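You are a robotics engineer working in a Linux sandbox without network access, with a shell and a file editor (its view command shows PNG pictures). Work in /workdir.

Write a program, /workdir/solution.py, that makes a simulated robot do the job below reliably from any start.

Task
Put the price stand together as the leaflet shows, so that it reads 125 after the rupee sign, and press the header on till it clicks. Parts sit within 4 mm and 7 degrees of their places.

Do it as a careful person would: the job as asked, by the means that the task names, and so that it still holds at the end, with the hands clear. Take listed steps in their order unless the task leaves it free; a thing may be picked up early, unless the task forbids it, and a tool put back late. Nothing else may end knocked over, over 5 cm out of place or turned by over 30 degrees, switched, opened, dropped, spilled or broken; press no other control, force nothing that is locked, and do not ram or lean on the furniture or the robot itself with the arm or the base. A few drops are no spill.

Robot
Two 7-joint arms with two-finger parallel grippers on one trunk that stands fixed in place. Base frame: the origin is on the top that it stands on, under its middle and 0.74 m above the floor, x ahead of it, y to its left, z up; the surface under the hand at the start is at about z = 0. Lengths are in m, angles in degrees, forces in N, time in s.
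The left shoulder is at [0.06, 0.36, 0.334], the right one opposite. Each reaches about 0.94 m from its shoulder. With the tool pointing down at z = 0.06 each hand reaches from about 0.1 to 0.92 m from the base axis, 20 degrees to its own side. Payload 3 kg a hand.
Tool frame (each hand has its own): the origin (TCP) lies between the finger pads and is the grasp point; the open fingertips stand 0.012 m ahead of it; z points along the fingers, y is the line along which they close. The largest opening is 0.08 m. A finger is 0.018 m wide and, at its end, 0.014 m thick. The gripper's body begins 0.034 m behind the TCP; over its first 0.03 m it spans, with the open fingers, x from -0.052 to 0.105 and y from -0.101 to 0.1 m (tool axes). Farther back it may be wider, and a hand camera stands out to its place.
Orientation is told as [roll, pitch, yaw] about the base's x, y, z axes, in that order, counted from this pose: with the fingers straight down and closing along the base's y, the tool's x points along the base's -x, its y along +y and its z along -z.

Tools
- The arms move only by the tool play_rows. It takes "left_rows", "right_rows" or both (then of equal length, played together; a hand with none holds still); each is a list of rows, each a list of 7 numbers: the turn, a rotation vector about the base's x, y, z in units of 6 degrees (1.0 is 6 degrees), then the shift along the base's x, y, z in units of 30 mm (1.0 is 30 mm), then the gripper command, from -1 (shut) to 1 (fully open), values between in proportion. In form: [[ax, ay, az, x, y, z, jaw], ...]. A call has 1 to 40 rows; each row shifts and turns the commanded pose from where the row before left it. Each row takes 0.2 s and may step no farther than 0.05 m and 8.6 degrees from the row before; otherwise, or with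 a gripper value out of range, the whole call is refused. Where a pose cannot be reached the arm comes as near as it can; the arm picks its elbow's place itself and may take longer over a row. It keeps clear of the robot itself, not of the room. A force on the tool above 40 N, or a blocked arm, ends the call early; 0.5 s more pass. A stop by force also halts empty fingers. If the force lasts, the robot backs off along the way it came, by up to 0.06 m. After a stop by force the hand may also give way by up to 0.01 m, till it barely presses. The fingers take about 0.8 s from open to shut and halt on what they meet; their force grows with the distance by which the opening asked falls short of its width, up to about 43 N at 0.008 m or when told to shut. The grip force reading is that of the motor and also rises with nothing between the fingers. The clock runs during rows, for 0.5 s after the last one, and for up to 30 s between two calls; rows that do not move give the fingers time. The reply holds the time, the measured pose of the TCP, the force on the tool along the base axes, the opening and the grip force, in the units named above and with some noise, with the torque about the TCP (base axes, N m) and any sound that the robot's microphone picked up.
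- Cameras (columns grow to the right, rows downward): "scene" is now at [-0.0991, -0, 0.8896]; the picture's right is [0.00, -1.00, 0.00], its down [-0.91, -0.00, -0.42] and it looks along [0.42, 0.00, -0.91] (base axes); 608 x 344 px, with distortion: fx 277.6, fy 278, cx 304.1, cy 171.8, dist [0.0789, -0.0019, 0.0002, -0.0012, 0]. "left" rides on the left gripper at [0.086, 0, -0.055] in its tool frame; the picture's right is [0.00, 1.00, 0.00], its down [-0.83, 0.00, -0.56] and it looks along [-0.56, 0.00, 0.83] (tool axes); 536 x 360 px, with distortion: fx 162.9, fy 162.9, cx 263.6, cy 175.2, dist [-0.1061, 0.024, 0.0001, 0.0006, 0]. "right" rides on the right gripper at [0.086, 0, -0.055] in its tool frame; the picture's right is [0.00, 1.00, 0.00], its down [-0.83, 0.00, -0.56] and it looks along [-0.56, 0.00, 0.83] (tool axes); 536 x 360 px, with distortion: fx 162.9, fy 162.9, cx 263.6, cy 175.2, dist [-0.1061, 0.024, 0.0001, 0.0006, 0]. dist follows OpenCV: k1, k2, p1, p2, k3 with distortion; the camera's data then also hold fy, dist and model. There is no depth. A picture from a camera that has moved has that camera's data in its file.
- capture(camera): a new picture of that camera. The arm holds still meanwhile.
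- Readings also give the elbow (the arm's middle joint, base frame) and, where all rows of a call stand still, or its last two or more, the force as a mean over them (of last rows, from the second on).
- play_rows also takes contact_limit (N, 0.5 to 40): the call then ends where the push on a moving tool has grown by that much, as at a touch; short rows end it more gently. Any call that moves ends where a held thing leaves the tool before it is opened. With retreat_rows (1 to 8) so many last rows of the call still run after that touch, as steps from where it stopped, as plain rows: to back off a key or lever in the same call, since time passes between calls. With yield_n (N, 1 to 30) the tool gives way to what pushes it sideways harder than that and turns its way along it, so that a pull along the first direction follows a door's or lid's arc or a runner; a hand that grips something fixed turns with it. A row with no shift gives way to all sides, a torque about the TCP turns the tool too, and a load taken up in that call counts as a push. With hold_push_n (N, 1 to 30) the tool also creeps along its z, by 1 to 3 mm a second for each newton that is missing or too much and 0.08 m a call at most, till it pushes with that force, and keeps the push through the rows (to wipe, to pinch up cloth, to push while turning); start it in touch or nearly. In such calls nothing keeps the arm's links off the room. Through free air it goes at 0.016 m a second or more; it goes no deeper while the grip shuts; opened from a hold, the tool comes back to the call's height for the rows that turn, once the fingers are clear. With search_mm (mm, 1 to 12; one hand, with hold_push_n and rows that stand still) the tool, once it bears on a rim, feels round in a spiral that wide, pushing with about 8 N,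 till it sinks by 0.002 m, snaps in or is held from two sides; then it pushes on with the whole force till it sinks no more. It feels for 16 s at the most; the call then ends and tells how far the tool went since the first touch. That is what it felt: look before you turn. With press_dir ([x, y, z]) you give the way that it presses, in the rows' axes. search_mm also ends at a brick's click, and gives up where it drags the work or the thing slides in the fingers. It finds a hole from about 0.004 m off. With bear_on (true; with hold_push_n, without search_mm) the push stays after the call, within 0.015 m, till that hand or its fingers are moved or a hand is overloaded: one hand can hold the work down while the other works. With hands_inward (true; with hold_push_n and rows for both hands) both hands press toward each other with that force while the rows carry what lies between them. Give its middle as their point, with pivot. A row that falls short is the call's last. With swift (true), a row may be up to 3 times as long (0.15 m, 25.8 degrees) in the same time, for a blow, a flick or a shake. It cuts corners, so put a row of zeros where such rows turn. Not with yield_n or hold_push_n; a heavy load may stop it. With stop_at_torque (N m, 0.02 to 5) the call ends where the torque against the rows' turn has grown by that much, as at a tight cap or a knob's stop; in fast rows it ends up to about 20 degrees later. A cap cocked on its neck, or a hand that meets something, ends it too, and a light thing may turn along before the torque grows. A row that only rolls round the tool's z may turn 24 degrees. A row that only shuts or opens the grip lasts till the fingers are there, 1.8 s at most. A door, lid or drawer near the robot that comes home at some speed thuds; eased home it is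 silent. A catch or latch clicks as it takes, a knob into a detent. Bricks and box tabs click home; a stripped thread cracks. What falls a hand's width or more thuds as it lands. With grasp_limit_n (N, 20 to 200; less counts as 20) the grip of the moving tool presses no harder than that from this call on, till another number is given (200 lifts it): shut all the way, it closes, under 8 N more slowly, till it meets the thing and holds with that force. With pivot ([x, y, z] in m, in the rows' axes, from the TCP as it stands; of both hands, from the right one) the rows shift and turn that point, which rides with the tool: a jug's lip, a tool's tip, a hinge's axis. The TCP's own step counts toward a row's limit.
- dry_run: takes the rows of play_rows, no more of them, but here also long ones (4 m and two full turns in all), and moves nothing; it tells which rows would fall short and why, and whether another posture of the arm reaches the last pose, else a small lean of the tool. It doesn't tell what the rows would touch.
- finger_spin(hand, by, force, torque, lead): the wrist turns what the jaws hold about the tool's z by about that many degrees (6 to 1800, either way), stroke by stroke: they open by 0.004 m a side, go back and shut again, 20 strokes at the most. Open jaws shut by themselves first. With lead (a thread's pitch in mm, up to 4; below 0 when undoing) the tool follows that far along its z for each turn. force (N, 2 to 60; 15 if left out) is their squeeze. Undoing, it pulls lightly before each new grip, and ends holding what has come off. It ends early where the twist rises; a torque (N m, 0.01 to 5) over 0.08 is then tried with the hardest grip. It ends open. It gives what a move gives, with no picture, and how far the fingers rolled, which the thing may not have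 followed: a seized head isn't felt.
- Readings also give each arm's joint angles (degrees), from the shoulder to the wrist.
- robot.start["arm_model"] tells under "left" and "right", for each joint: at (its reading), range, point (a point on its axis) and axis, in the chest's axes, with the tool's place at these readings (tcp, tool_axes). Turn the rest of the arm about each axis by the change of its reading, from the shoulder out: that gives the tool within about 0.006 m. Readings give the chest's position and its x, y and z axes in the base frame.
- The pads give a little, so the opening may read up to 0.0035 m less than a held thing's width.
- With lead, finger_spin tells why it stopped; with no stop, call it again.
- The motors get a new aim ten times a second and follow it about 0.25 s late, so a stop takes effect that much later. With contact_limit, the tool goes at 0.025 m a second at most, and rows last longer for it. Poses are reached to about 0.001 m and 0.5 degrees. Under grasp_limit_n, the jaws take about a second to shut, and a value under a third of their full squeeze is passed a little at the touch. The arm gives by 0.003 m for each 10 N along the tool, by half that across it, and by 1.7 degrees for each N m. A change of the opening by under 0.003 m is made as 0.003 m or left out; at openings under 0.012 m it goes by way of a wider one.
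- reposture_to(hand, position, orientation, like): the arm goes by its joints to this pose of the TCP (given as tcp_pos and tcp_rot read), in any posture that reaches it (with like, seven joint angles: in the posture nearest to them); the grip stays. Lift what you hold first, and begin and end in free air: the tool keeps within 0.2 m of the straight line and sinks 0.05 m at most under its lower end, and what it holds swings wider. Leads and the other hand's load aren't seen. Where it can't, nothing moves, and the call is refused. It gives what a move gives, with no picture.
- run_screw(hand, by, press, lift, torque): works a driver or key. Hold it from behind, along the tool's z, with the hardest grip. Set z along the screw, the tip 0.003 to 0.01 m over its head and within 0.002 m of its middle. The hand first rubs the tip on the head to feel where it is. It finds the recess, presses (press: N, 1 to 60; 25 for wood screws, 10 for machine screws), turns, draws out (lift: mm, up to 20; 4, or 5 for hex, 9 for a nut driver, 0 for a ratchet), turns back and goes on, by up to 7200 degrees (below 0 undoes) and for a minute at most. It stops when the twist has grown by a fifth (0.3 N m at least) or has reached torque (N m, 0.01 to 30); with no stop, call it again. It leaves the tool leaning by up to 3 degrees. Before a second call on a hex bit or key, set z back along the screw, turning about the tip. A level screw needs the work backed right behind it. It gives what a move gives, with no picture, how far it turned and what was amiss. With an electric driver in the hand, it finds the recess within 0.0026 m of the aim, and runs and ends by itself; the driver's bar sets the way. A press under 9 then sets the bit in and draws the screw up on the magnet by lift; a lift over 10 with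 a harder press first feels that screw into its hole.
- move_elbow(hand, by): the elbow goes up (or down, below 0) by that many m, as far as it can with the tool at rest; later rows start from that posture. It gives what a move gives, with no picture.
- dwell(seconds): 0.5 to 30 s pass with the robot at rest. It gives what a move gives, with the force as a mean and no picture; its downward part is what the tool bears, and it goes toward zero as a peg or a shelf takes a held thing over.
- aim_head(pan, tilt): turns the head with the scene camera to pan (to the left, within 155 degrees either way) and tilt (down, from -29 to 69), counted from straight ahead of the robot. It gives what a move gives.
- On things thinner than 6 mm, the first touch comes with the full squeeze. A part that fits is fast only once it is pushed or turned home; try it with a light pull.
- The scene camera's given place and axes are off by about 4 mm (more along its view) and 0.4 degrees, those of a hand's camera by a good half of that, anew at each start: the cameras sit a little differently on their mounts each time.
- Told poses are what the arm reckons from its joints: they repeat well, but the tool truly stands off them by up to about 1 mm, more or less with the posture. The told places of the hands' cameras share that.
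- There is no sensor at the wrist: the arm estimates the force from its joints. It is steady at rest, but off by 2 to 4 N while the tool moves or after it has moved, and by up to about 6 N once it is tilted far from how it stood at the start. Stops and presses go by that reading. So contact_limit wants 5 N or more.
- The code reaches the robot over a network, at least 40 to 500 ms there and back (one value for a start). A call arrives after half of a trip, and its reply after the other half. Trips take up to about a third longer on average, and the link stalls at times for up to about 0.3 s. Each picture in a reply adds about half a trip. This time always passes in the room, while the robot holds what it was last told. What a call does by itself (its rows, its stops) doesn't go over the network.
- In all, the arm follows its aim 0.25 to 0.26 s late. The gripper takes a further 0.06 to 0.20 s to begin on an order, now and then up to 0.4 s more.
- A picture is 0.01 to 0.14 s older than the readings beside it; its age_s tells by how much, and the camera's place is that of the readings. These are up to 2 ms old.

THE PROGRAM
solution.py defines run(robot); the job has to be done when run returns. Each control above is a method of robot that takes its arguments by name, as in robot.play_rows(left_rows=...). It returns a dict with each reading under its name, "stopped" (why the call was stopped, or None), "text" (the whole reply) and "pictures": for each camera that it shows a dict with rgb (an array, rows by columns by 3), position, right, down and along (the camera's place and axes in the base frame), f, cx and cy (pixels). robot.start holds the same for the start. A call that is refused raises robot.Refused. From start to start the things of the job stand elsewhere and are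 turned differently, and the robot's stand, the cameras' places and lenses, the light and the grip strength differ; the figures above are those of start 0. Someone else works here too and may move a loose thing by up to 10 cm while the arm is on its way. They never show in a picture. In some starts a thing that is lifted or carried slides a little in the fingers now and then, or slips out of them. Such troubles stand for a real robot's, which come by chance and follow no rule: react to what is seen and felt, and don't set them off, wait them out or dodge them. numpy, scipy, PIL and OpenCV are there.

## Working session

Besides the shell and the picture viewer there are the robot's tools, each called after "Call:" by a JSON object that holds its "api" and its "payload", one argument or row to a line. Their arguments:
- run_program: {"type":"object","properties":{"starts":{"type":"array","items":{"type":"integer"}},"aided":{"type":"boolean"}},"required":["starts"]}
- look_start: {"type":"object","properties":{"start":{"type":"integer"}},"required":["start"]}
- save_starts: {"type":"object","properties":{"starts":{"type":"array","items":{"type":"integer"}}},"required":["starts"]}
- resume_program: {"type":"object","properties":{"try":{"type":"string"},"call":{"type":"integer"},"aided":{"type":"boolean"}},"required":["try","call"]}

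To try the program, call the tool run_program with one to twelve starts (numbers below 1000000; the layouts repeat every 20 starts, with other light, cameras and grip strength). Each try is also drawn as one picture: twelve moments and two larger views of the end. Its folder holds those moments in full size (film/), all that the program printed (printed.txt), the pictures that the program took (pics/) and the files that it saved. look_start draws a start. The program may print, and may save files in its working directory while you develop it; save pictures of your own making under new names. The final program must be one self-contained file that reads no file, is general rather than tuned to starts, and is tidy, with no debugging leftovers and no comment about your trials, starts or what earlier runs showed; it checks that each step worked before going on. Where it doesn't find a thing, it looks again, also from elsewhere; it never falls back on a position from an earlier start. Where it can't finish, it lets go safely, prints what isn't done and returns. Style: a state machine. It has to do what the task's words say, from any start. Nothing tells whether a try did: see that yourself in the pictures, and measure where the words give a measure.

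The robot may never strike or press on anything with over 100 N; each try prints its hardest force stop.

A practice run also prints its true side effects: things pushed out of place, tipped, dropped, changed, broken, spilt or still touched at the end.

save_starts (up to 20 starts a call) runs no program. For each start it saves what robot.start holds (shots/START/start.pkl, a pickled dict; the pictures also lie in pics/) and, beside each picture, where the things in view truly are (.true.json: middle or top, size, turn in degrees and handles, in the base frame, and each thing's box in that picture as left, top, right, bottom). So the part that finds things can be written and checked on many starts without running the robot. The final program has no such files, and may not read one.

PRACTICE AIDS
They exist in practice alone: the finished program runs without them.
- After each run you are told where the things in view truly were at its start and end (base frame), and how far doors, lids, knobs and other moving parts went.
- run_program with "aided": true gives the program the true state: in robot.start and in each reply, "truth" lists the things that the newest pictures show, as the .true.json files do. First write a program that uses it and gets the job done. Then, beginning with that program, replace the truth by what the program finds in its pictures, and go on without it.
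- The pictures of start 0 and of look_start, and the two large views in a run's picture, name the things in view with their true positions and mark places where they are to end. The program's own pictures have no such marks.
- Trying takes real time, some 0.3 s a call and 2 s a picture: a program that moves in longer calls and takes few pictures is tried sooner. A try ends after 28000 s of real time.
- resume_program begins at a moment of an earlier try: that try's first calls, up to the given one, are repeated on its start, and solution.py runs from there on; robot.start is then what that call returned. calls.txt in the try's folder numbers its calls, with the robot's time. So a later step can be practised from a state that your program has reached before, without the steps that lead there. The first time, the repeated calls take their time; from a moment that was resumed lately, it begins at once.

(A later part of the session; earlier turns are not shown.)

```bash
cd /workdir; ls -la . dev runs; echo ------; cat dev/base.py; echo ------; cat dev/kin.py
```

```text
.:
total 40
drwxr-xr-x  7 agent agent 4096 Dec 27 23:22 .
drwxr-xr-x 22 root  root  4096 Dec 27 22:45 ..
drwxr-xr-x  2 agent agent 4096 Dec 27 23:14 dev
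drwxr-xr-x  2 agent agent 4096 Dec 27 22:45 pics
drwxr-xr-x 10 agent agent 4096 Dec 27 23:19 runs
drwxr-xr-x 22 agent agent 4096 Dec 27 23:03 shots
-rw-r--r--  1 agent agent 7214 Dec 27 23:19 solution.py
drwxr-xr-x  3 agent agent 4096 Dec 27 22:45 start0

dev:
total 44
drwxr-xr-x 2 agent agent 4096 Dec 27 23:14 .
drwxr-xr-x 7 agent agent 4096 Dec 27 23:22 ..
-rw-r--r-- 1 agent agent 4387 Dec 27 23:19 base.py
-rw-r--r-- 1 agent agent 5223 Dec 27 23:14 dims.py
-rw-r--r-- 1 agent agent 1587 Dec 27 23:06 kin.py
-rw-r--r-- 1 agent agent  863 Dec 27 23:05 mont.py
-rw-r--r-- 1 agent agent 4864 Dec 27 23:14 vis0.py
-rw-r--r-- 1 agent agent  957 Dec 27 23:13 zoom.py

runs:
total 40
drwxr-xr-x 10 agent agent 4096 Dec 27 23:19 .
drwxr-xr-x  7 agent agent 4096 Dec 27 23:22 ..
drwxr-xr-x  4 agent agent 4096 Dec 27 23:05 002_start0
drwxr-xr-x  4 agent agent 4096 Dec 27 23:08 003_start15
drwxr-xr-x  4 agent agent 4096 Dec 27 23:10 004_start15
drwxr-xr-x  4 agent agent 4096 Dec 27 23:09 004_start18
drwxr-xr-x  4 agent agent 4096 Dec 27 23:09 004_start2
drwxr-xr-x  4 agent agent 4096 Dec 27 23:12 005_start4
drwxr-xr-x  4 agent agent 4096 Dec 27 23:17 006_start4
drwxr-xr-x  4 agent agent 4096 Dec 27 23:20 007_start4
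------
import numpy as np, cv2, pickle
from scipy.spatial.transform import Rotation as Rot
R0=np.diag([-1.,1.,-1.])
def ori(roll=0,pitch=0,yaw=0):
    return Rot.from_euler('xyz',[roll,pitch,yaw],degrees=True).as_matrix()@R0
class Bot:
    def __init__(s,robot):
        s.r=robot; s.last=robot.start; s.jaw={'left':1.,'right':1.}; s.n=0; s.shots=[]
    def pose(s,h):
        return np.array(s.last[h+'_tcp_pos'],float), ori(*s.last[h+'_tcp_rot'])
    def rows(s,h,p,R,step=0.04,turn=7.,jaw=None):
        p0,Ra=s.pose(h)
        if jaw is not None: s.jaw[h]=jaw
        d=np.array(p)-p0; w=Rot.from_matrix(R@Ra.T).as_rotvec(degrees=True)
        n=int(max(1,np.ceil(np.linalg.norm(d)/step),np.ceil(np.linalg.norm(w)/turn)))
        return [list(w/n/6)+list(d/n/0.03)+[s.jaw[h]]]*n
    def go(s,h,p,R,step=0.04,turn=7.,jaw=None,**kw):
        rows=s.rows(h,p,R,step,turn,jaw)
        s.last=s.r.play_rows(**{h+'_rows':[[float(v) for v in r] for r in rows]},**kw)
        q,Q=s.pose(h)
        print(h,'go',np.round(p,4),'err',np.round((q-p)*1000,1),round(np.degrees(Rot.from_matrix(Q@R.T).magnitude()),2),'t',s.last['t'],'stop',s.last['stopped'],'F',s.last[h+'_contact_force'],'w',s.last[h+'_width'],'J',s.last[h+'_joint angles'],list(s.last.get('pictures',{})))
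        return s.last
    def snap(s,cam,name):
        r=s.r.capture(camera=cam)
        pic=r['pictures'][cam]
        s.shots.append(dict(name=name,cam=cam,pic=pic,truth=r.get('truth'),read={k:v for k,v in s.last.items() if k not in('pictures','truth','text')}))
        pickle.dump(s.shots,open('shots.pkl','wb'))
        return r
    def jump(s,h,p,R,like=None):
        if like is None:
            a=Arm(s.r.start,h); sg=1 if h=='right' else -1
            b=np.degrees(np.arctan2(p[1]+sg*0.36,p[0]-0.06))
            yaw=Rot.from_matrix(R@R0.T).as_euler('xyz',degrees=True)[2]
            q7=(sg*(b-yaw)+225)%360-225
            like,ok=a.ik(np.array(p),R,[sg*b,0,0,120,0,60,q7])
            print('  ik',ok,np.round(like))
        e=Rot.from_matrix(R@R0.T).as_euler('xyz',degrees=True)
        try:
            s.last=s.r.reposture_to(hand=h,position=[float(v) for v in p],orientation=[float(v) for v in e],like=[float(v) for v in like])
        except s.r.Refused as ex:
            print('REFUSED',ex); return None
        q,Q=s.pose(h)
        print(h,'jump',np.round(p,4),'err',np.round((q-p)*1000,1),round(np.degrees(Rot.from_matrix(Q@R.T).magnitude()),2),'t',s.last['t'],'stop',s.last['stopped'],'J',s.last[h+'_joint angles'])
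        return s.last
    def dry(s,h,p,R):
        r=s.r.dry_run(**{h+'_rows':[[float(v) for v in r] for r in s.rows(h,p,R,0.02,5)]})
        print('dry',np.round(p,3),r['text'],{k:v for k,v in r.items() if k not in('text','truth','pictures')})
def truth(robot):
    t=robot.start['truth']
    return {x['name']:x for x in (t['things'] if isinstance(t,dict) else t)}
def rz(a): return Rot.from_euler('z',a,degrees=True).as_matrix()
def ry(a): return Rot.from_euler('y',a,degrees=True).as_matrix()
def rx(a): return Rot.from_euler('x',a,degrees=True).as_matrix()
def path_ok(b,h,poses):
    p0,Ra=b.pose(h); rows=[]
    for p,R in poses:
        d=np.array(p)-p0; w=Rot.from_matrix(R@Ra.T).as_rotvec(degrees=True)
        n=int(max(1,np.ceil(np.linalg.norm(d)/0.04),np.ceil(np.linalg.norm(w)/12)))
        rows+=[[float(v) for v in list(w/n/6)+list(d/n/0.03)+[1]]]*n
        p0,Ra=np.array(p),R
    t=b.r.dry_run(**{h+'_rows':rows})['text']
    if 'every row' in t: return 'OK'
    import re
    m=re.search(r'row (\d+): (.*?); short by ([\d.]+) m and ([\d.]+)',t)
    return '%s/%d %s %s'%(m.group(1),len(rows),m.group(2)[-12:],m.group(3)) if m else t
def park(b,h):
    sg=1 if h=='left' else -1
    b.jump(h,[0.06+0.36*np.cos(1.0),sg*(0.36+0.36*np.sin(1.0)),0.38],ori(0,0,sg*57))
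    b.jump(h,[-0.19,sg*0.62,0.38],ori(0,0,sg*134))
def retract(b):
    for h in('left','right'):
        p,R=b.pose(h); b.go(h,[p[0]-0.02,p[1],0.38],R); b.go(h,[0.41,p[1],0.38],R)
def grip(b,h,j,n=1,**kw):
    b.jaw[h]=j; b.last=b.r.play_rows(**{h+'_rows':[[0,0,0,0,0,0,j]]*n},**kw)
    print('grip',j,'t',b.last['t'],b.last['stopped'],'w',b.last[h+'_width'],'gf',b.last[h+'_grasp_force'],'F',b.last[h+'_contact_force'],b.last[h+'_tcp_pos'])
def tr(b,name):
    t=b.shots[-1]['truth']; t=t['things'] if isinstance(t,dict) else t
    return [(x['centre'],x['yaw'],x['tilt']) for x in t if x['name']==name]
------
import numpy as np
from scipy.spatial.transform import Rotation as Rot
def rodr(a,t):
    K=np.array([[0,-a[2],a[1]],[a[2],0,-a[0]],[-a[1],a[0],0]])
    return np.eye(3)+np.sin(t)*K+(1-np.cos(t))*K@K
class Arm:
    def __init__(s,start,h):
        m=start['arm_model'][h]
        C=np.array(start['chest axes']).T; c=np.array(start['chest position'])
        s.at=np.array(m['at']); s.rng=np.array(m['range'])
        s.P=np.array(m['point'])@C.T+c; s.A=np.array(m['axis'])@C.T; s.A/=np.linalg.norm(s.A,axis=1)[:,None]
        s.tcp=C@np.array(m['tcp'])+c; s.T=Rot.from_matrix(C@np.array(m['tool_axes']).T).as_matrix()
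    def fk(s,q):
        R=np.eye(3);t=np.zeros(3);P=[];A=[]
        for i in range(7):
            p=R@s.P[i]+t; a=R@s.A[i]; P.append(p);A.append(a)
            Q=rodr(a,np.radians(q[i]-s.at[i])); R=Q@R; t=Q@(t-p)+p
        return R@s.tcp+t,R@s.T,np.array(P),np.array(A)
    def ik(s,p,R,q,it=80,margin=2):
        q=np.array(q,float)
        for k in range(it):
            x,X,P,A=s.fk(q)
            e=np.r_[p-x,0.3*Rot.from_matrix(R@X.T).as_rotvec()]
            if np.linalg.norm(e)<2e-4: return q,True
            J=np.vstack([np.cross(A,x-P).T,0.3*A.T])
            for _ in range(2):
                d=J.T@np.linalg.solve(J@J.T+1e-4*np.eye(6),e)
                bad=((q<=s.rng[:,0]+margin+1e-6)&(d<0))|((q>=s.rng[:,1]-margin-1e-6)&(d>0))
                if not bad.any(): break
                J[:,bad]=0
            d=np.degrees(d); d*=min(1,15/max(1e-9,np.abs(d).max()))
            q=np.clip(q+d,s.rng[:,0]+margin,s.rng[:,1]-margin)
        return q,False
```

```bash
cd /workdir; cat dev/vis0.py; echo ------; cat dev/dims.py; echo -----; cat dev/mont.py; echo ----; cat dev/zoom.py
```

```text
"""first fitter, used offline to measure the parts"""
import numpy as np, cv2, pickle
from scipy.spatial.transform import Rotation as Rot
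from scipy.optimize import least_squares
R0=np.diag([-1.,1.,-1.])
def ori(r=0,p=0,y=0): return Rot.from_euler('xyz',[r,p,y],degrees=True).as_matrix()@R0
def rz(a): return Rot.from_euler('z',a,degrees=True).as_matrix()
def ex(v): return cv2.Rodrigues(np.asarray(v,float))[0]
class View:
    def __init__(s,shot):
        p=shot['pic']; s.name=shot['name']; s.h=shot['cam']; s.rgb=p['rgb']; s.im=cv2.GaussianBlur(p['rgb'].astype(np.float32),(0,0),0.6)
        s.c0=np.array(p['position']); s.R0=Rot.from_matrix(np.array([p['right'],p['down'],p['along']]).T).as_matrix()
        s.f=np.array([p['f'],p.get('fy',p['f'])]); s.pp=np.array([p['cx'],p['cy']]); s.d=np.array(p['dist'])
        s.tcp=np.array(shot['read'][s.h+'_tcp_pos']); s.T=ori(*shot['read'][s.h+'_tcp_rot']); s.w=shot['read'][s.h+'_width']
        s.set(np.zeros(6))
    def set(s,m): s.c=s.c0+s.R0@m[:3]; s.R=s.R0@ex(m[3:])
    def proj(s,P):
        q=(P-s.c)@s.R; z=np.maximum(q[...,2],1e-4); x=q[...,0]/z; y=q[...,1]/z; r=np.minimum(x*x+y*y,9)
        k1,k2,p1,p2,k3=s.d; g=1+r*(k1+r*(k2+r*k3))
        return np.stack([x*g+2*p1*x*y+p2*(r+2*x*x),y*g+p1*(r+2*y*y)+2*p2*x*y],-1)*s.f+s.pp
def cast(c,D,bodies):
    best=np.full(len(D),np.inf); idx=np.full(len(D),-1); nrm=np.zeros((len(D),3)); k=0
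    for (p,R,B) in bodies:
        o=(c-p)@R; d=D@R; d=np.where(np.abs(d)<1e-12,1e-12,d)
        a=(B[None,:,0::2]-o)/d[:,None]; b=(B[None,:,1::2]-o)/d[:,None]
        lo=np.minimum(a,b); t=lo.max(2); t=np.where((t<=np.maximum(a,b).min(2))&(t>0),t,np.inf)
        j=t.argmin(1); i=np.arange(len(D)); t=t[i,j]; ax=lo[i,j].argmax(1); m=t<best
        best[m]=t[m]; idx[m]=k*100+j[m]; nrm[m]=(-np.sign(d[i,ax])[:,None]*R.T[ax])[m]; k+=1
    return best,idx,nrm
def samples(v,bodies,k,mats,step=3,wide=2.0):
    p,R,B=bodies[k]; U=[];J=[];A=[]
    for j,b in enumerate(B):
        lo,hi=b[0::2],b[1::2]
        for ax in range(3):
            for s1 in (0,1):
                for s2 in (0,1):
                    u=np.zeros((2,3)); u[:,(ax+1)%3]=s1; u[:,(ax+2)%3]=s2; u[1,ax]=1
                    e=(lo+u*(hi-lo))@R.T+p
                    if (((e-v.c)@v.R)[:,2]<0.005).all(): continue
                    L=min(400,np.linalg.norm(np.diff(v.proj(e),axis=0))); 
                    if L<5: continue
                    n=max(1,int((L-4)/step)); t=(2+(np.arange(n)+.5)*(L-4)/n)/L
                    U.append(u[0]+t[:,None]*(u[1]-u[0])); J+=[j]*n; A+=[ax]*n
    if not U: return None
    U=np.vstack(U);J=np.array(J);A=np.array(A)
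    P=(B[J,0::2]+U*(B[J,1::2]-B[J,0::2]))@R.T+p; Tn=R.T[A]
    uv=v.proj(P); ok=(uv[:,0]>8)&(uv[:,0]<528)&(uv[:,1]>8)&(uv[:,1]<280)&(((P-v.c)@v.R)[:,2]>0.01)
    U,J,P,Tn,uv=U[ok],J[ok],P[ok],Tn[ok],uv[ok]
    if not len(P): return None
    D=P-v.c; N=np.cross(D,Tn); N/=np.linalg.norm(N,axis=1)[:,None]+1e-12
    t=v.proj(P+1e-4*Tn)-uv; t/=np.linalg.norm(t,axis=1)[:,None]+1e-12; n=np.c_[-t[:,1],t[:,0]]
    g=((v.proj(P+1e-4*N)-uv)*n).sum(1)/1e-4; N=N/g[:,None]
    H=[cast(v.c,D+o*N,bodies) for o in(-0.03,0.03,-wide,wide)]
    dist=np.linalg.norm(D,axis=1)
    own=[(h[1]==k*100+J)&(np.abs(h[0]-1)*dist<0.0006) for h in H[:2]]
    front=[(h[0]-1)*dist>-0.0006 for h in H[:2]]
    M=[np.array([mats(i) for i in h[1]]) for h in H]
    sil=M[0]!=M[1]; crease=(H[0][2]*H[1][2]).sum(1)<0.5
    clean=(M[0]==M[2])&(M[1]==M[3])&(np.abs(H[0][2]-H[2][2]).sum(1)<.1)&(np.abs(H[1][2]-H[3][2]).sum(1)<.1)
    ok=(own[0]|own[1])&front[0]&front[1]&(sil|crease)&clean&(M[0]!='X')&(M[1]!='X')
    return dict(U=U[ok],J=J[ok],uv=uv[ok],n=n[ok],sil=sil[ok],m0=M[0][ok],m1=M[1][ok])
def measure(v,uv,n,rng):
    s=np.arange(-rng-1,rng+1.01,0.25); t=np.c_[-n[:,1],n[:,0]]
    pr=0
    for o in(-1,0,1):
        q=(uv[:,None]+o*t[:,None]+s[None,:,None]*n[:,None]).astype(np.float32)
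        pr=pr+cv2.remap(v.im,q[...,0],q[...,1],cv2.INTER_CUBIC,borderMode=cv2.BORDER_REPLICATE)/3
    d=pr[:,4:]-pr[:,:-4]; s=s[2:-2]; g=np.linalg.norm(d,axis=2)
    pk=(g[:,1:-1]>=g[:,:-2])&(g[:,1:-1]>g[:,2:]); sc=np.where(pk,g[:,1:-1]*np.exp(-0.5*(s[1:-1]/(rng*0.7))**2),0)
    j=sc.argmax(1)+1; i=np.arange(len(uv)); a,b,c=g[i,j-1],g[i,j],g[i,j+1]
    off=s[j]+0.25*0.5*(a-c)/np.minimum(a-2*b+c,-1e-6)
    return off,np.where(sc.max(1)>0,b,0),np.sign(d[i,j].sum(1))
def fingers(v):
    w=v.w/2
    B=[[-.011,.011,w-.002,w+.017,-.014,.014],[-.012,.012,w,w+.035,-.04,-.006]]
    B+=[[b[0],b[1],-b[3],-b[2],b[4],b[5]] for b in B]
    return (v.tcp,v.T,np.array(B))
def draw(v,S,sc=2):
    im=cv2.resize(np.clip(v.rgb*(240/np.percentile(v.rgb,99)),0,255).astype(np.uint8),None,fx=sc,fy=sc,interpolation=cv2.INTER_CUBIC)
    for uv,col in S:
        for q in (uv+.5)*sc-.5: cv2.circle(im,(int(q[0]*16),int(q[1]*16)),10,col,-1,cv2.LINE_AA,4)
    return im[:300*sc][::-1,::-1]
------
import sys; sys.path.insert(0,'dev')
from vis0 import *
np.set_printoptions(precision=3,suppress=True,linewidth=170)
def sym(B): return B+[[b[0],b[1],-b[3],-b[2],b[4],b[5]] for b in B]
def tube(o,i,z0,z1): return [[-o,-i,-o,o,z0,z1],[i,o,-o,o,z0,z1],[-i,i,-o,-i,z0,z1],[-i,i,i,o,z0,z1]]
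D=dict(fL=99,fT=7.2,fs=3.2,fe=4,fp=48.3,fd=1.5,fl=5,fle=8,fH=78,fb=20,ff=24,flow=28,so=15,si=10.6,sh=18,
       ph=62.5,pt=10,po=17,pi=10.6,pH=46,hL=99,hT=7,hh=20,yL=84,yT=2,yH=70,bz=18,bx=95,by=110,st=10,sH=85,
       tw=22,tt=2.5,tH=70,kz=17,kz2=39,kx=70,ky=100,kstep=0,bias=0)
def models(d):
    g=type('g',(),d)
    fr=[[g.fs,g.fT,-g.fL,g.fL,g.fb,g.fH],[-g.fT,g.fs,-g.fL,g.fL,g.fb,g.ff],[-g.fT,-g.fs,-g.fL,g.fL,g.ff,g.flow],[-g.fs,g.fs,-g.fd,g.fd,g.ff,g.fH],[-g.fT,-g.fs,-g.fl,g.fl,g.flow,g.fH]]
    fr+=sym([[-g.fs,g.fs,g.fp-g.fd,g.fp+g.fd,g.ff,g.fH],[-g.fT,-g.fs,g.fp-g.fl,g.fp+g.fl,g.flow,g.fH],[-g.fs,g.fs,g.fL-g.fe,g.fL,g.ff,g.fH],[-g.fT,-g.fs,g.fL-g.fle,g.fL,g.flow,g.fH]])
    fr+=tube(g.so,g.si,0,g.sh)
    M=dict(frame=(fr,'r'),foot=([[-g.ph,g.ph,-g.ph,g.ph,0,g.pt]]+tube(g.po,g.pi,g.pt,g.pH),'k'),
      header=([[-g.hT,g.hT,-g.hL,g.hL,0,g.hh],[-g.yT,g.yT,-g.yL,g.yL,g.hh,g.yH]],'ry'),board=([[-g.bx,g.bx,-g.by,g.by,0,g.bz]],'w'),stem=([[-g.st,g.st,-g.st,g.st,0,g.sH]],'s'),
      rack=([[-g.kx,g.kstep,-g.ky,g.ky,0,g.kz],[g.kstep,g.kx,-g.ky,g.ky,0,g.kz2]],'w'))
    for i in range(6): M['t%d'%i]=([[-g.tt,g.tt,-g.tw,g.tw,0,g.tH]],'t')
    return {k:(np.array(b)/1000,m) for k,(b,m) in M.items()}
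def fit(views,P,free,d=D,rngs=(6,4,3,2,1.5,1.5),out='/tmp/a.png',show=(),hard=()):
    names=list(P); nv=len(views); no=len(names)
    x=np.zeros(6+6*nv+3*no+len(free)); d=dict(d); d0=dict(d)
    sig=np.r_[[.003]*3,[.005]*3,np.tile([.0004]*3+[.001]*3,nv),np.tile([.005,.005,.05],no),[.05 if f in hard else 3 for f in free]]
    def unpack(x):
        dd=dict(d0); dd.update({f:d0[f]+x[6+6*nv+3*no+i] for i,f in enumerate(free)}); M=models(dd)
        o=x[6+6*nv:]; bodies=[(np.array(P[n][0])+[o[3*i],o[3*i+1],0],rz(P[n][1]+np.degrees(o[3*i+2])),M[n][0]) for i,n in enumerate(names)]
        for i,v in enumerate(views): v.set(x[:6]+x[6+6*i:12+6*i])
        return dd,M,bodies
    for it,rng in enumerate(rngs):
        dd,M,bodies=unpack(x); obs=[]
        def mats(i):
            if i<0: return '-'
            if i//100>=no: return 'X'
            m=M[names[i//100]][1]; return m[min(i%100,len(m)-1)]
        for v in views:
            for k in range(no):
                S=samples(v,bodies+[fingers(v)],k,mats,wide=max(1.5,min(rng,3)))
                if S is None or not len(S['uv']): continue
                off,g,pol=measure(v,S['uv'],S['n'],rng); ok=g>4
                S={a:b[ok] for a,b in S.items()}; S['q']=S['uv']+off[ok,None]*S['n']; S['w']=np.minimum(g[ok]/15,1)*np.where(S['sil'],1,.6); S['pol']=pol[ok]
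                obs.append((v,k,S))
        def res(x,raw=False):
            dd,M,bodies=unpack(x); r=[]
            for v,k,S in obs:
                p,R,B=bodies[k]; J=S['J']; Q=(B[J,0::2]+S['U']*(B[J,1::2]-B[J,0::2]))@R.T+p
                r.append((((v.proj(Q)-S['q'])*S['n']).sum(1)+dd['bias']*S['pol'])*(1 if raw else S['w']))
            return r if raw else np.concatenate(r)
        c=max(.25,rng/5); act=np.arange(len(x)) if it>=1 else np.arange(len(x)-len(free))
        r0=res(x); Jm=np.array([(res(x+np.eye(len(x))[i]*sig[i]*.01)-r0)/.01 for i in act]).T; u=np.zeros(len(act))
        for _ in range(6):
            r=r0+Jm@u; w=1/(1+(r/c)**2)/c**2/4
            Hh=Jm.T@(Jm*w[:,None])+np.eye(len(act)); u=u-np.linalg.solve(Hh,Jm.T@(w*r)+x[act]/sig[act]+u)
        x[act]+=u*sig[act]
        print(it,len(r0),'med',np.median(np.abs(r0)).round(3),np.median(np.abs(res(x))).round(3))
    dd,M,bodies=unpack(x); sd=np.sqrt(np.diag(np.linalg.inv(Hh)))*sig
    print('mount',x[:3]*1000,np.degrees(x[3:6]),'sd',sd[:3]*1000)
    vv=x[6:6+6*nv].reshape(-1,6); print('view rms',vv[:,:3].std(0)*1000,np.degrees(vv[:,3:].std(0)))
    for n,b in zip(names,bodies): print(n,b[0]*1000,round(np.degrees(np.arctan2(b[1][1,0],b[1][0,0])),2))
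    print({f:'%.2f(%.2f)'%(dd[f],sd[len(x)-len(free)+i]) for i,f in enumerate(free)})
    rr=res(x,True); ims=[]
    for v in views:
        if v.name in show:
            ims.append(draw(v,sum([[(S['uv'][np.abs(r)<.5],(0,255,0)),(S['uv'][np.abs(r)>=.5],(0,0,255))] for (w,k,S),r in zip(obs,rr) if w is v],[]),2)[:,130:-130])
    if ims: cv2.imwrite(out,np.vstack([np.hstack(ims[i:i+2]) for i in range(0,len(ims),2)])[...,::-1])
    return dd
if __name__=='__main__':
    S=pickle.load(open('runs/005_start4/shots.pkl','rb'))
    V=[View(s) for s in S if s['cam']=='right']
    P=dict(frame=([.396,.305,.018],3),header=([.321,.301,.018],3),board=([.331,.301,0],3),stem=([.263,.298,.006],3),foot=([.302,.027,0],27))
    fit(V,P,'fL fT fs fe fp fd fl fle fH fb ff flow so si sh ph pt po pi pH hL hT hh yL yT yH bz bx by st sH bias'.split(),show=('foot3','fr4','fr5','fr9'),hard=('fL','ph'),rngs=(6,4,3,2,2,1.5,1.5,1.5))
    V=[View(s) for s in S if s['cam']=='left']
    P=dict(rack=([.325,-.205,0],0)); P.update({'t%d'%i:([.29+.07*(i//3),-.269+.064*(i%3),.008+.022*(i//3)],0) for i in range(6)})
    fit(V,P,'tw tt tH kz kz2 kx ky kstep bias'.split(),hard=('ky',))
-----
import sys,pickle,cv2,numpy as np
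# usage: mont.py run out scale cols names...
run,out,sc,cols=sys.argv[1],sys.argv[2],float(sys.argv[3]),int(sys.argv[4])
S=pickle.load(open(run+'/shots.pkl','rb'))
names=sys.argv[5:]
ims=[]
for s in S:
    if names and s['name'] not in names: continue
    im=s['pic']['rgb']
    if s['cam']!='scene': im=im[:300][::-1,::-1]
    im=np.clip(im.astype(float)*230/np.percentile(im,99.5),0,255).astype(np.uint8)
    im=cv2.resize(im,None,fx=sc,fy=sc,interpolation=cv2.INTER_CUBIC).copy()
    cv2.putText(im,s['name'],(5,18),0,0.6,(0,255,0),2)
    ims.append(im)
H=max(i.shape[0] for i in ims);W=max(i.shape[1] for i in ims)
ims=[np.pad(i,((0,H-i.shape[0]),(0,W-i.shape[1]),(0,0))) for i in ims]
while len(ims)%cols: ims.append(ims[0]*0)
cv2.imwrite(out,np.vstack([np.hstack(ims[i:i+cols]) for i in range(0,len(ims),cols)])[...,::-1])
----
import sys,pickle,cv2,numpy as np
# zoom.py out cols scale  run:name:x0:y0:w:h ...   (coordinates in the upright picture, 536x300)
out,cols,sc=sys.argv[1],int(sys.argv[2]),float(sys.argv[3]); ims=[]
for a in sys.argv[4:]:
    run,name,x,y,w,h=a.split(':'); x,y,w,h=map(int,(x,y,w,h))
    s=[s for s in pickle.load(open(run+'/shots.pkl','rb')) if s['name']==name][0]
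    im=s['pic']['rgb']
    if s['cam']!='scene': im=im[:300][::-1,::-1]
    im=im[y:y+h,x:x+w]; im=(np.clip(im.astype(float)/np.percentile(im,99.5),0,1)**0.6*255).astype(np.uint8)
    im=cv2.resize(im,None,fx=sc,fy=sc,interpolation=cv2.INTER_CUBIC).copy(); cv2.putText(im,name,(5,18),0,0.6,(0,255,0),2); ims.append(im)
H=max(i.shape[0] for i in ims);W=max(i.shape[1] for i in ims)
ims=[np.pad(i,((0,H-i.shape[0]),(0,W-i.shape[1]),(0,0))) for i in ims]
while len(ims)%cols: ims.append(ims[0]*0)
cv2.imwrite(out,np.vstack([np.hstack(ims[i:i+cols]) for i in range(0,len(ims),cols)])[...,::-1])
```

View /workdir/start0/pics/000_scene.png

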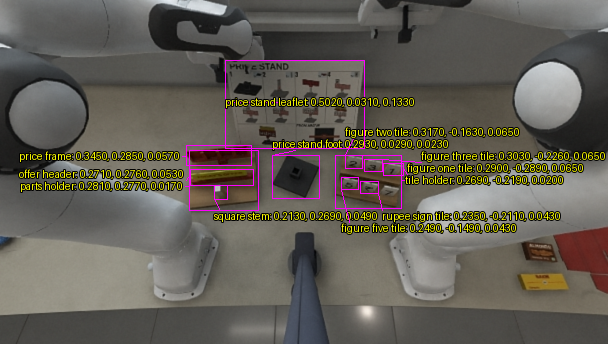

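```bash
cd /workdir; cat solution.py | tail -50; python dev/mont.py runs/005_start4 /tmp/m1.png 1 3 foot0 foot2 foot4 fr0 fr3 fr5 fr9 fr12 fr14 ti0 ti2 ti5; python - <<'E'
import pickle,glob
for f in sorted(glob.glob('runs/*/shots.pkl')):
    S=pickle.load(open(f,'rb')); print(f,[(s['name'],s['cam'][0]) for s in S])
E
```

```text
def truth(robot):
    t=robot.start['truth']
    return {x['name']:x for x in (t['things'] if isinstance(t,dict) else t)}
def rz(a): return Rot.from_euler('z',a,degrees=True).as_matrix()
def ry(a): return Rot.from_euler('y',a,degrees=True).as_matrix()
def rx(a): return Rot.from_euler('x',a,degrees=True).as_matrix()
def path_ok(b,h,poses):
    p0,Ra=b.pose(h); rows=[]
    for p,R in poses:
        d=np.array(p)-p0; w=Rot.from_matrix(R@Ra.T).as_rotvec(degrees=True)
        n=int(max(1,np.ceil(np.linalg.norm(d)/0.04),np.ceil(np.linalg.norm(w)/12)))
        rows+=[[float(v) for v in list(w/n/6)+list(d/n/0.03)+[1]]]*n
        p0,Ra=np.array(p),R
    t=b.r.dry_run(**{h+'_rows':rows})['text']
    if 'every row' in t: return 'OK'
    import re
    m=re.search(r'row (\d+): (.*?); short by ([\d.]+) m and ([\d.]+)',t)
    return '%s/%d %s %s'%(m.group(1),len(rows),m.group(2)[-12:],m.group(3)) if m else t
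def park(b,h):
    sg=1 if h=='left' else -1
    b.jump(h,[0.06+0.36*np.cos(1.0),sg*(0.36+0.36*np.sin(1.0)),0.38],ori(0,0,sg*57))
    b.jump(h,[-0.19,sg*0.62,0.38],ori(0,0,sg*134))
def retract(b):
    for h in('left','right'):
        p,R=b.pose(h); b.go(h,[p[0]-0.02,p[1],0.38],R); b.go(h,[0.41,p[1],0.38],R)
def grip(b,h,j,n=1,**kw):
    b.jaw[h]=j; b.last=b.r.play_rows(**{h+'_rows':[[0,0,0,0,0,0,j]]*n},**kw)
    print('grip',j,'t',b.last['t'],b.last['stopped'],'w',b.last[h+'_width'],'gf',b.last[h+'_grasp_force'],'F',b.last[h+'_contact_force'],b.last[h+'_tcp_pos'])
def tr(b,name):
    t=b.shots[-1]['truth']; t=t['things'] if isinstance(t,dict) else t
    return [(x['centre'],x['yaw'],x['tilt']) for x in t if x['name']==name]
def run(robot):
    b=Bot(robot)
    T=truth(robot)
    retract(b); park(b,'left')
    b.jump('right',[0.33,0.05,0.25],ori(0,0,45))
    P=np.array([.3215,.3009,0]); R=rz(2.9)@ori(0,0,90)
    for k in range(3):
        b.go('right',P+[0,0,.13],R,jaw=-.3); b.go('right',P+[0,0,.070],R); grip(b,'right',-1)
        for z in (.08,.09,.10,.12):
            b.go('right',P+[0,0,z],R,step=0.01); b.snap('right','h%d_%d'%(k,z*1000)); print(tr(b,'offer header'))
        if b.last['right_width']>0.002: break
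    b.go('right',P+[0,0,.2],R);b.snap('right','h_lift2')
    b.go('right',[0.33,0.0,0.3],ori(0,0,45)); b.go('right',[0.33,0.0,0.36],ori(60,0,0)); b.go('right',[0.33,0.08,0.36],ori(115,0,0))
    b.jump('left',[0.35,0.45,0.45],ori(0,0,-30)); b.go('left',[0.33,0.2,0.48],rx(-35)@ori(0,0,-90)); b.snap('left','u0')
    b.go('left',[0.33,0.13,0.45],rx(-35)@ori(0,0,-90)); b.snap('left','u1')
    b.go('left',[0.39,0.13,0.45],rx(-35)@ori(0,0,-90)); b.snap('left','u2')
    b.go('left',[0.39,0.11,0.45],rx(-10)@ori(0,0,-90)); b.snap('left','u3')
    b.go('left',[0.39,0.08,0.46],rx(0)@ori(0,0,-90)); b.snap('left','u4')
    b.go('left',[0.39,0.02,0.46],rx(0)@ori(0,0,-90)); b.snap('left','u5'); print(tr(b,'offer header'),b.last['right_tcp_pos'])
runs/002_start0/shots.pkl [('leaf0', 'l'), ('leaf1', 'l'), ('leaf2', 'l'), ('leaf3', 'l'), ('leaf4', 'l'), ('leaf5', 'l'), ('over', 'l'), ('foot', 'l'), ('parts', 'l'), ('frame', 'l'), ('frame2', 'l'), ('header', 'l'), ('stem', 'l'), ('tiles', 'r'), ('tiles2', 'r')]
runs/003_start15/shots.pkl [('over', 'r'), ('s0', 's'), ('over2', 'r'), ('s1', 's'), ('over3', 'r'), ('s2', 's')]
runs/005_start4/shots.pkl [('foot0', 'r'), ('foot1', 'r'), ('foot2', 'r'), ('foot3', 'r'), ('foot4', 'r'), ('fr0', 'r'), ('fr1', 'r'), ('fr2', 'r'), ('fr3', 'r'), ('fr4', 'r'), ('fr5', 'r'), ('fr6', 'r'), ('fr7', 'r'), ('fr8', 'r'), ('fr9', 'r'), ('fr10', 'r'), ('fr11', 'r'), ('fr12', 'r'), ('fr13', 'r'), ('fr14', 'r'), ('ti0', 'l'), ('ti1', 'l'), ('ti2', 'l'), ('ti3', 'l'), ('ti4', 'l'), ('ti5', 'l'), ('ti6', 'l')]
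runs/006_start4/shots.pkl [('f_open', 'r'), ('f_shut', 'r'), ('f_drag', 'r'), ('f_after', 'r'), ('h_shut', 'r'), ('h_lift', 'r'), ('h_lift2', 'r'), ('u0', 'l'), ('u1', 'l'), ('u2', 'l'), ('u3', 'l'), ('u4', 'l'), ('u5', 'l')]
runs/007_start4/shots.pkl [('h0_80', 'r'), ('h0_90', 'r'), ('h0_100', 'r'), ('h0_120', 'r'), ('h_lift2', 'r'), ('u0', 'l'), ('u1', 'l'), ('u2', 'l'), ('u3', 'l'), ('u4', 'l'), ('u5', 'l')]
```

View /tmp/m1.png

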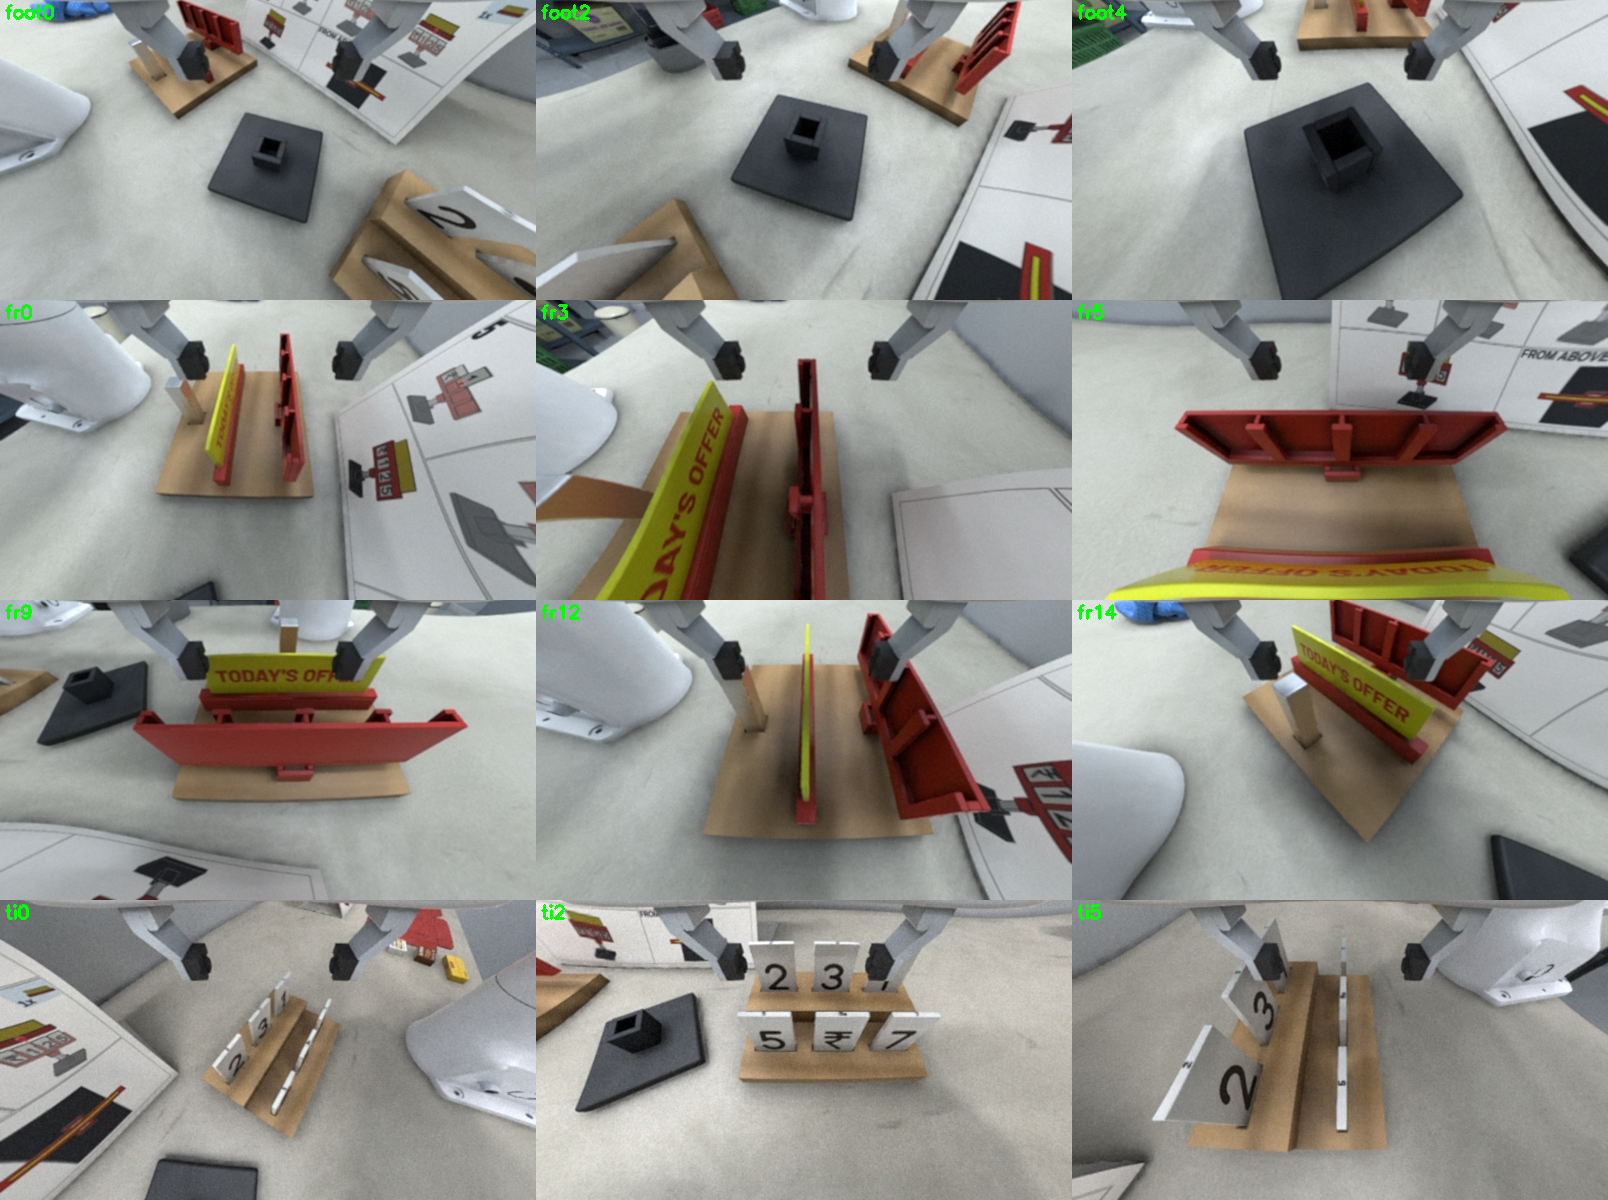

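```bash
cd /workdir; python dev/mont.py runs/006_start4 /tmp/m2.png 1.5 2 f_open f_shut h_shut h_lift;  python dev/mont.py runs/007_start4 /tmp/m3.png 1.5 2 h0_120 h_lift2 u1 u4; python dev/mont.py runs/002_start0 /tmp/m4.png 1.5 2 leaf1 leaf3 over tiles; cat shots/0/pics/000_scene.true.json | head -80; ls shots/0/pics
```

```text
{"time_s": 0.0, "things": [{"name": "price stand foot", "centre": [0.293, 0.029, 0.023], "size": [0.125, 0.125, 0.046], "yaw": -23.0, "tilt": 0, "foot_top_z": [0.0, 0.046], "box": [272, 155, 319, 198]}, {"name": "square stem", "centre": [0.213, 0.269, 0.049], "size": [0.02, 0.02, 0.085], "yaw": -83.0, "tilt": 0, "foot_top_z": [0.006, 0.091], "box": [214, 185, 227, 199]}, {"name": "price frame", "centre": [0.345, 0.285, 0.057], "size": [0.198, 0.03, 0.078], "yaw": -83.0, "tilt": 0, "foot_top_z": [0.018, 0.096], "box": [186, 145, 251, 165]}, {"name": "rupee sign tile", "centre": [0.235, -0.211, 0.043], "size": [0.044, 0.005, 0.07], "yaw": -102.0, "tilt": 0, "foot_top_z": [0.008, 0.078], "box": [360, 181, 378, 193]}, {"name": "figure one tile", "centre": [0.29, -0.289, 0.065], "size": [0.044, 0.005, 0.07], "yaw": -102.0, "tilt": 0, "foot_top_z": [0.03, 0.1], "box": [383, 163, 403, 175]}, {"name": "figure two tile", "centre": [0.317, -0.163, 0.065], "size": [0.044, 0.005, 0.07], "yaw": -102.0, "tilt": 0, "foot_top_z": [0.03, 0.1], "box": [345, 155, 362, 168]}, {"name": "figure five tile", "centre": [0.249, -0.149, 0.043], "size": [0.044, 0.005, 0.07], "yaw": -102.0, "tilt": 0, "foot_top_z": [0.008, 0.078], "box": [341, 177, 358, 189]}, {"name": "offer header", "centre": [0.271, 0.276, 0.053], "size": [0.198, 0.014, 0.07], "yaw": -83.0, "tilt": 0, "foot_top_z": [0.018, 0.088], "box": [190, 169, 253, 185]}, {"name": "price stand leaflet", "centre":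 [0.502, 0.031, 0.133], "size": [0.42, 0.193, 0.265], "yaw": -90.0, "tilt": 0, "foot_top_z": [0.0, 0.265], "box": [225, 60, 364, 148]}, {"name": "parts holder", "centre": [0.281, 0.277, 0.017], "size": [0.22, 0.19, 0.033], "yaw": -83.0, "tilt": 0, "foot_top_z": [0.0, 0.033], "box": [189, 150, 258, 210]}, {"name": "figure three tile", "centre": [0.303, -0.226, 0.065], "size": [0.044, 0.005, 0.07], "yaw": -102.0, "tilt": 0, "foot_top_z": [0.03, 0.1], "box": [364, 159, 382, 171]}, {"name": "tile holder", "centre": [0.269, -0.219, 0.02], "size": [0.2, 0.14, 0.039], "yaw": -102.0, "tilt": 0, "foot_top_z": [0.0, 0.039], "box": [335, 155, 401, 208]}]}000_left.json
000_left.png
000_left.true.json
000_right.json
000_right.png
000_right.true.json
000_scene.json
000_scene.png
000_scene.true.json
```

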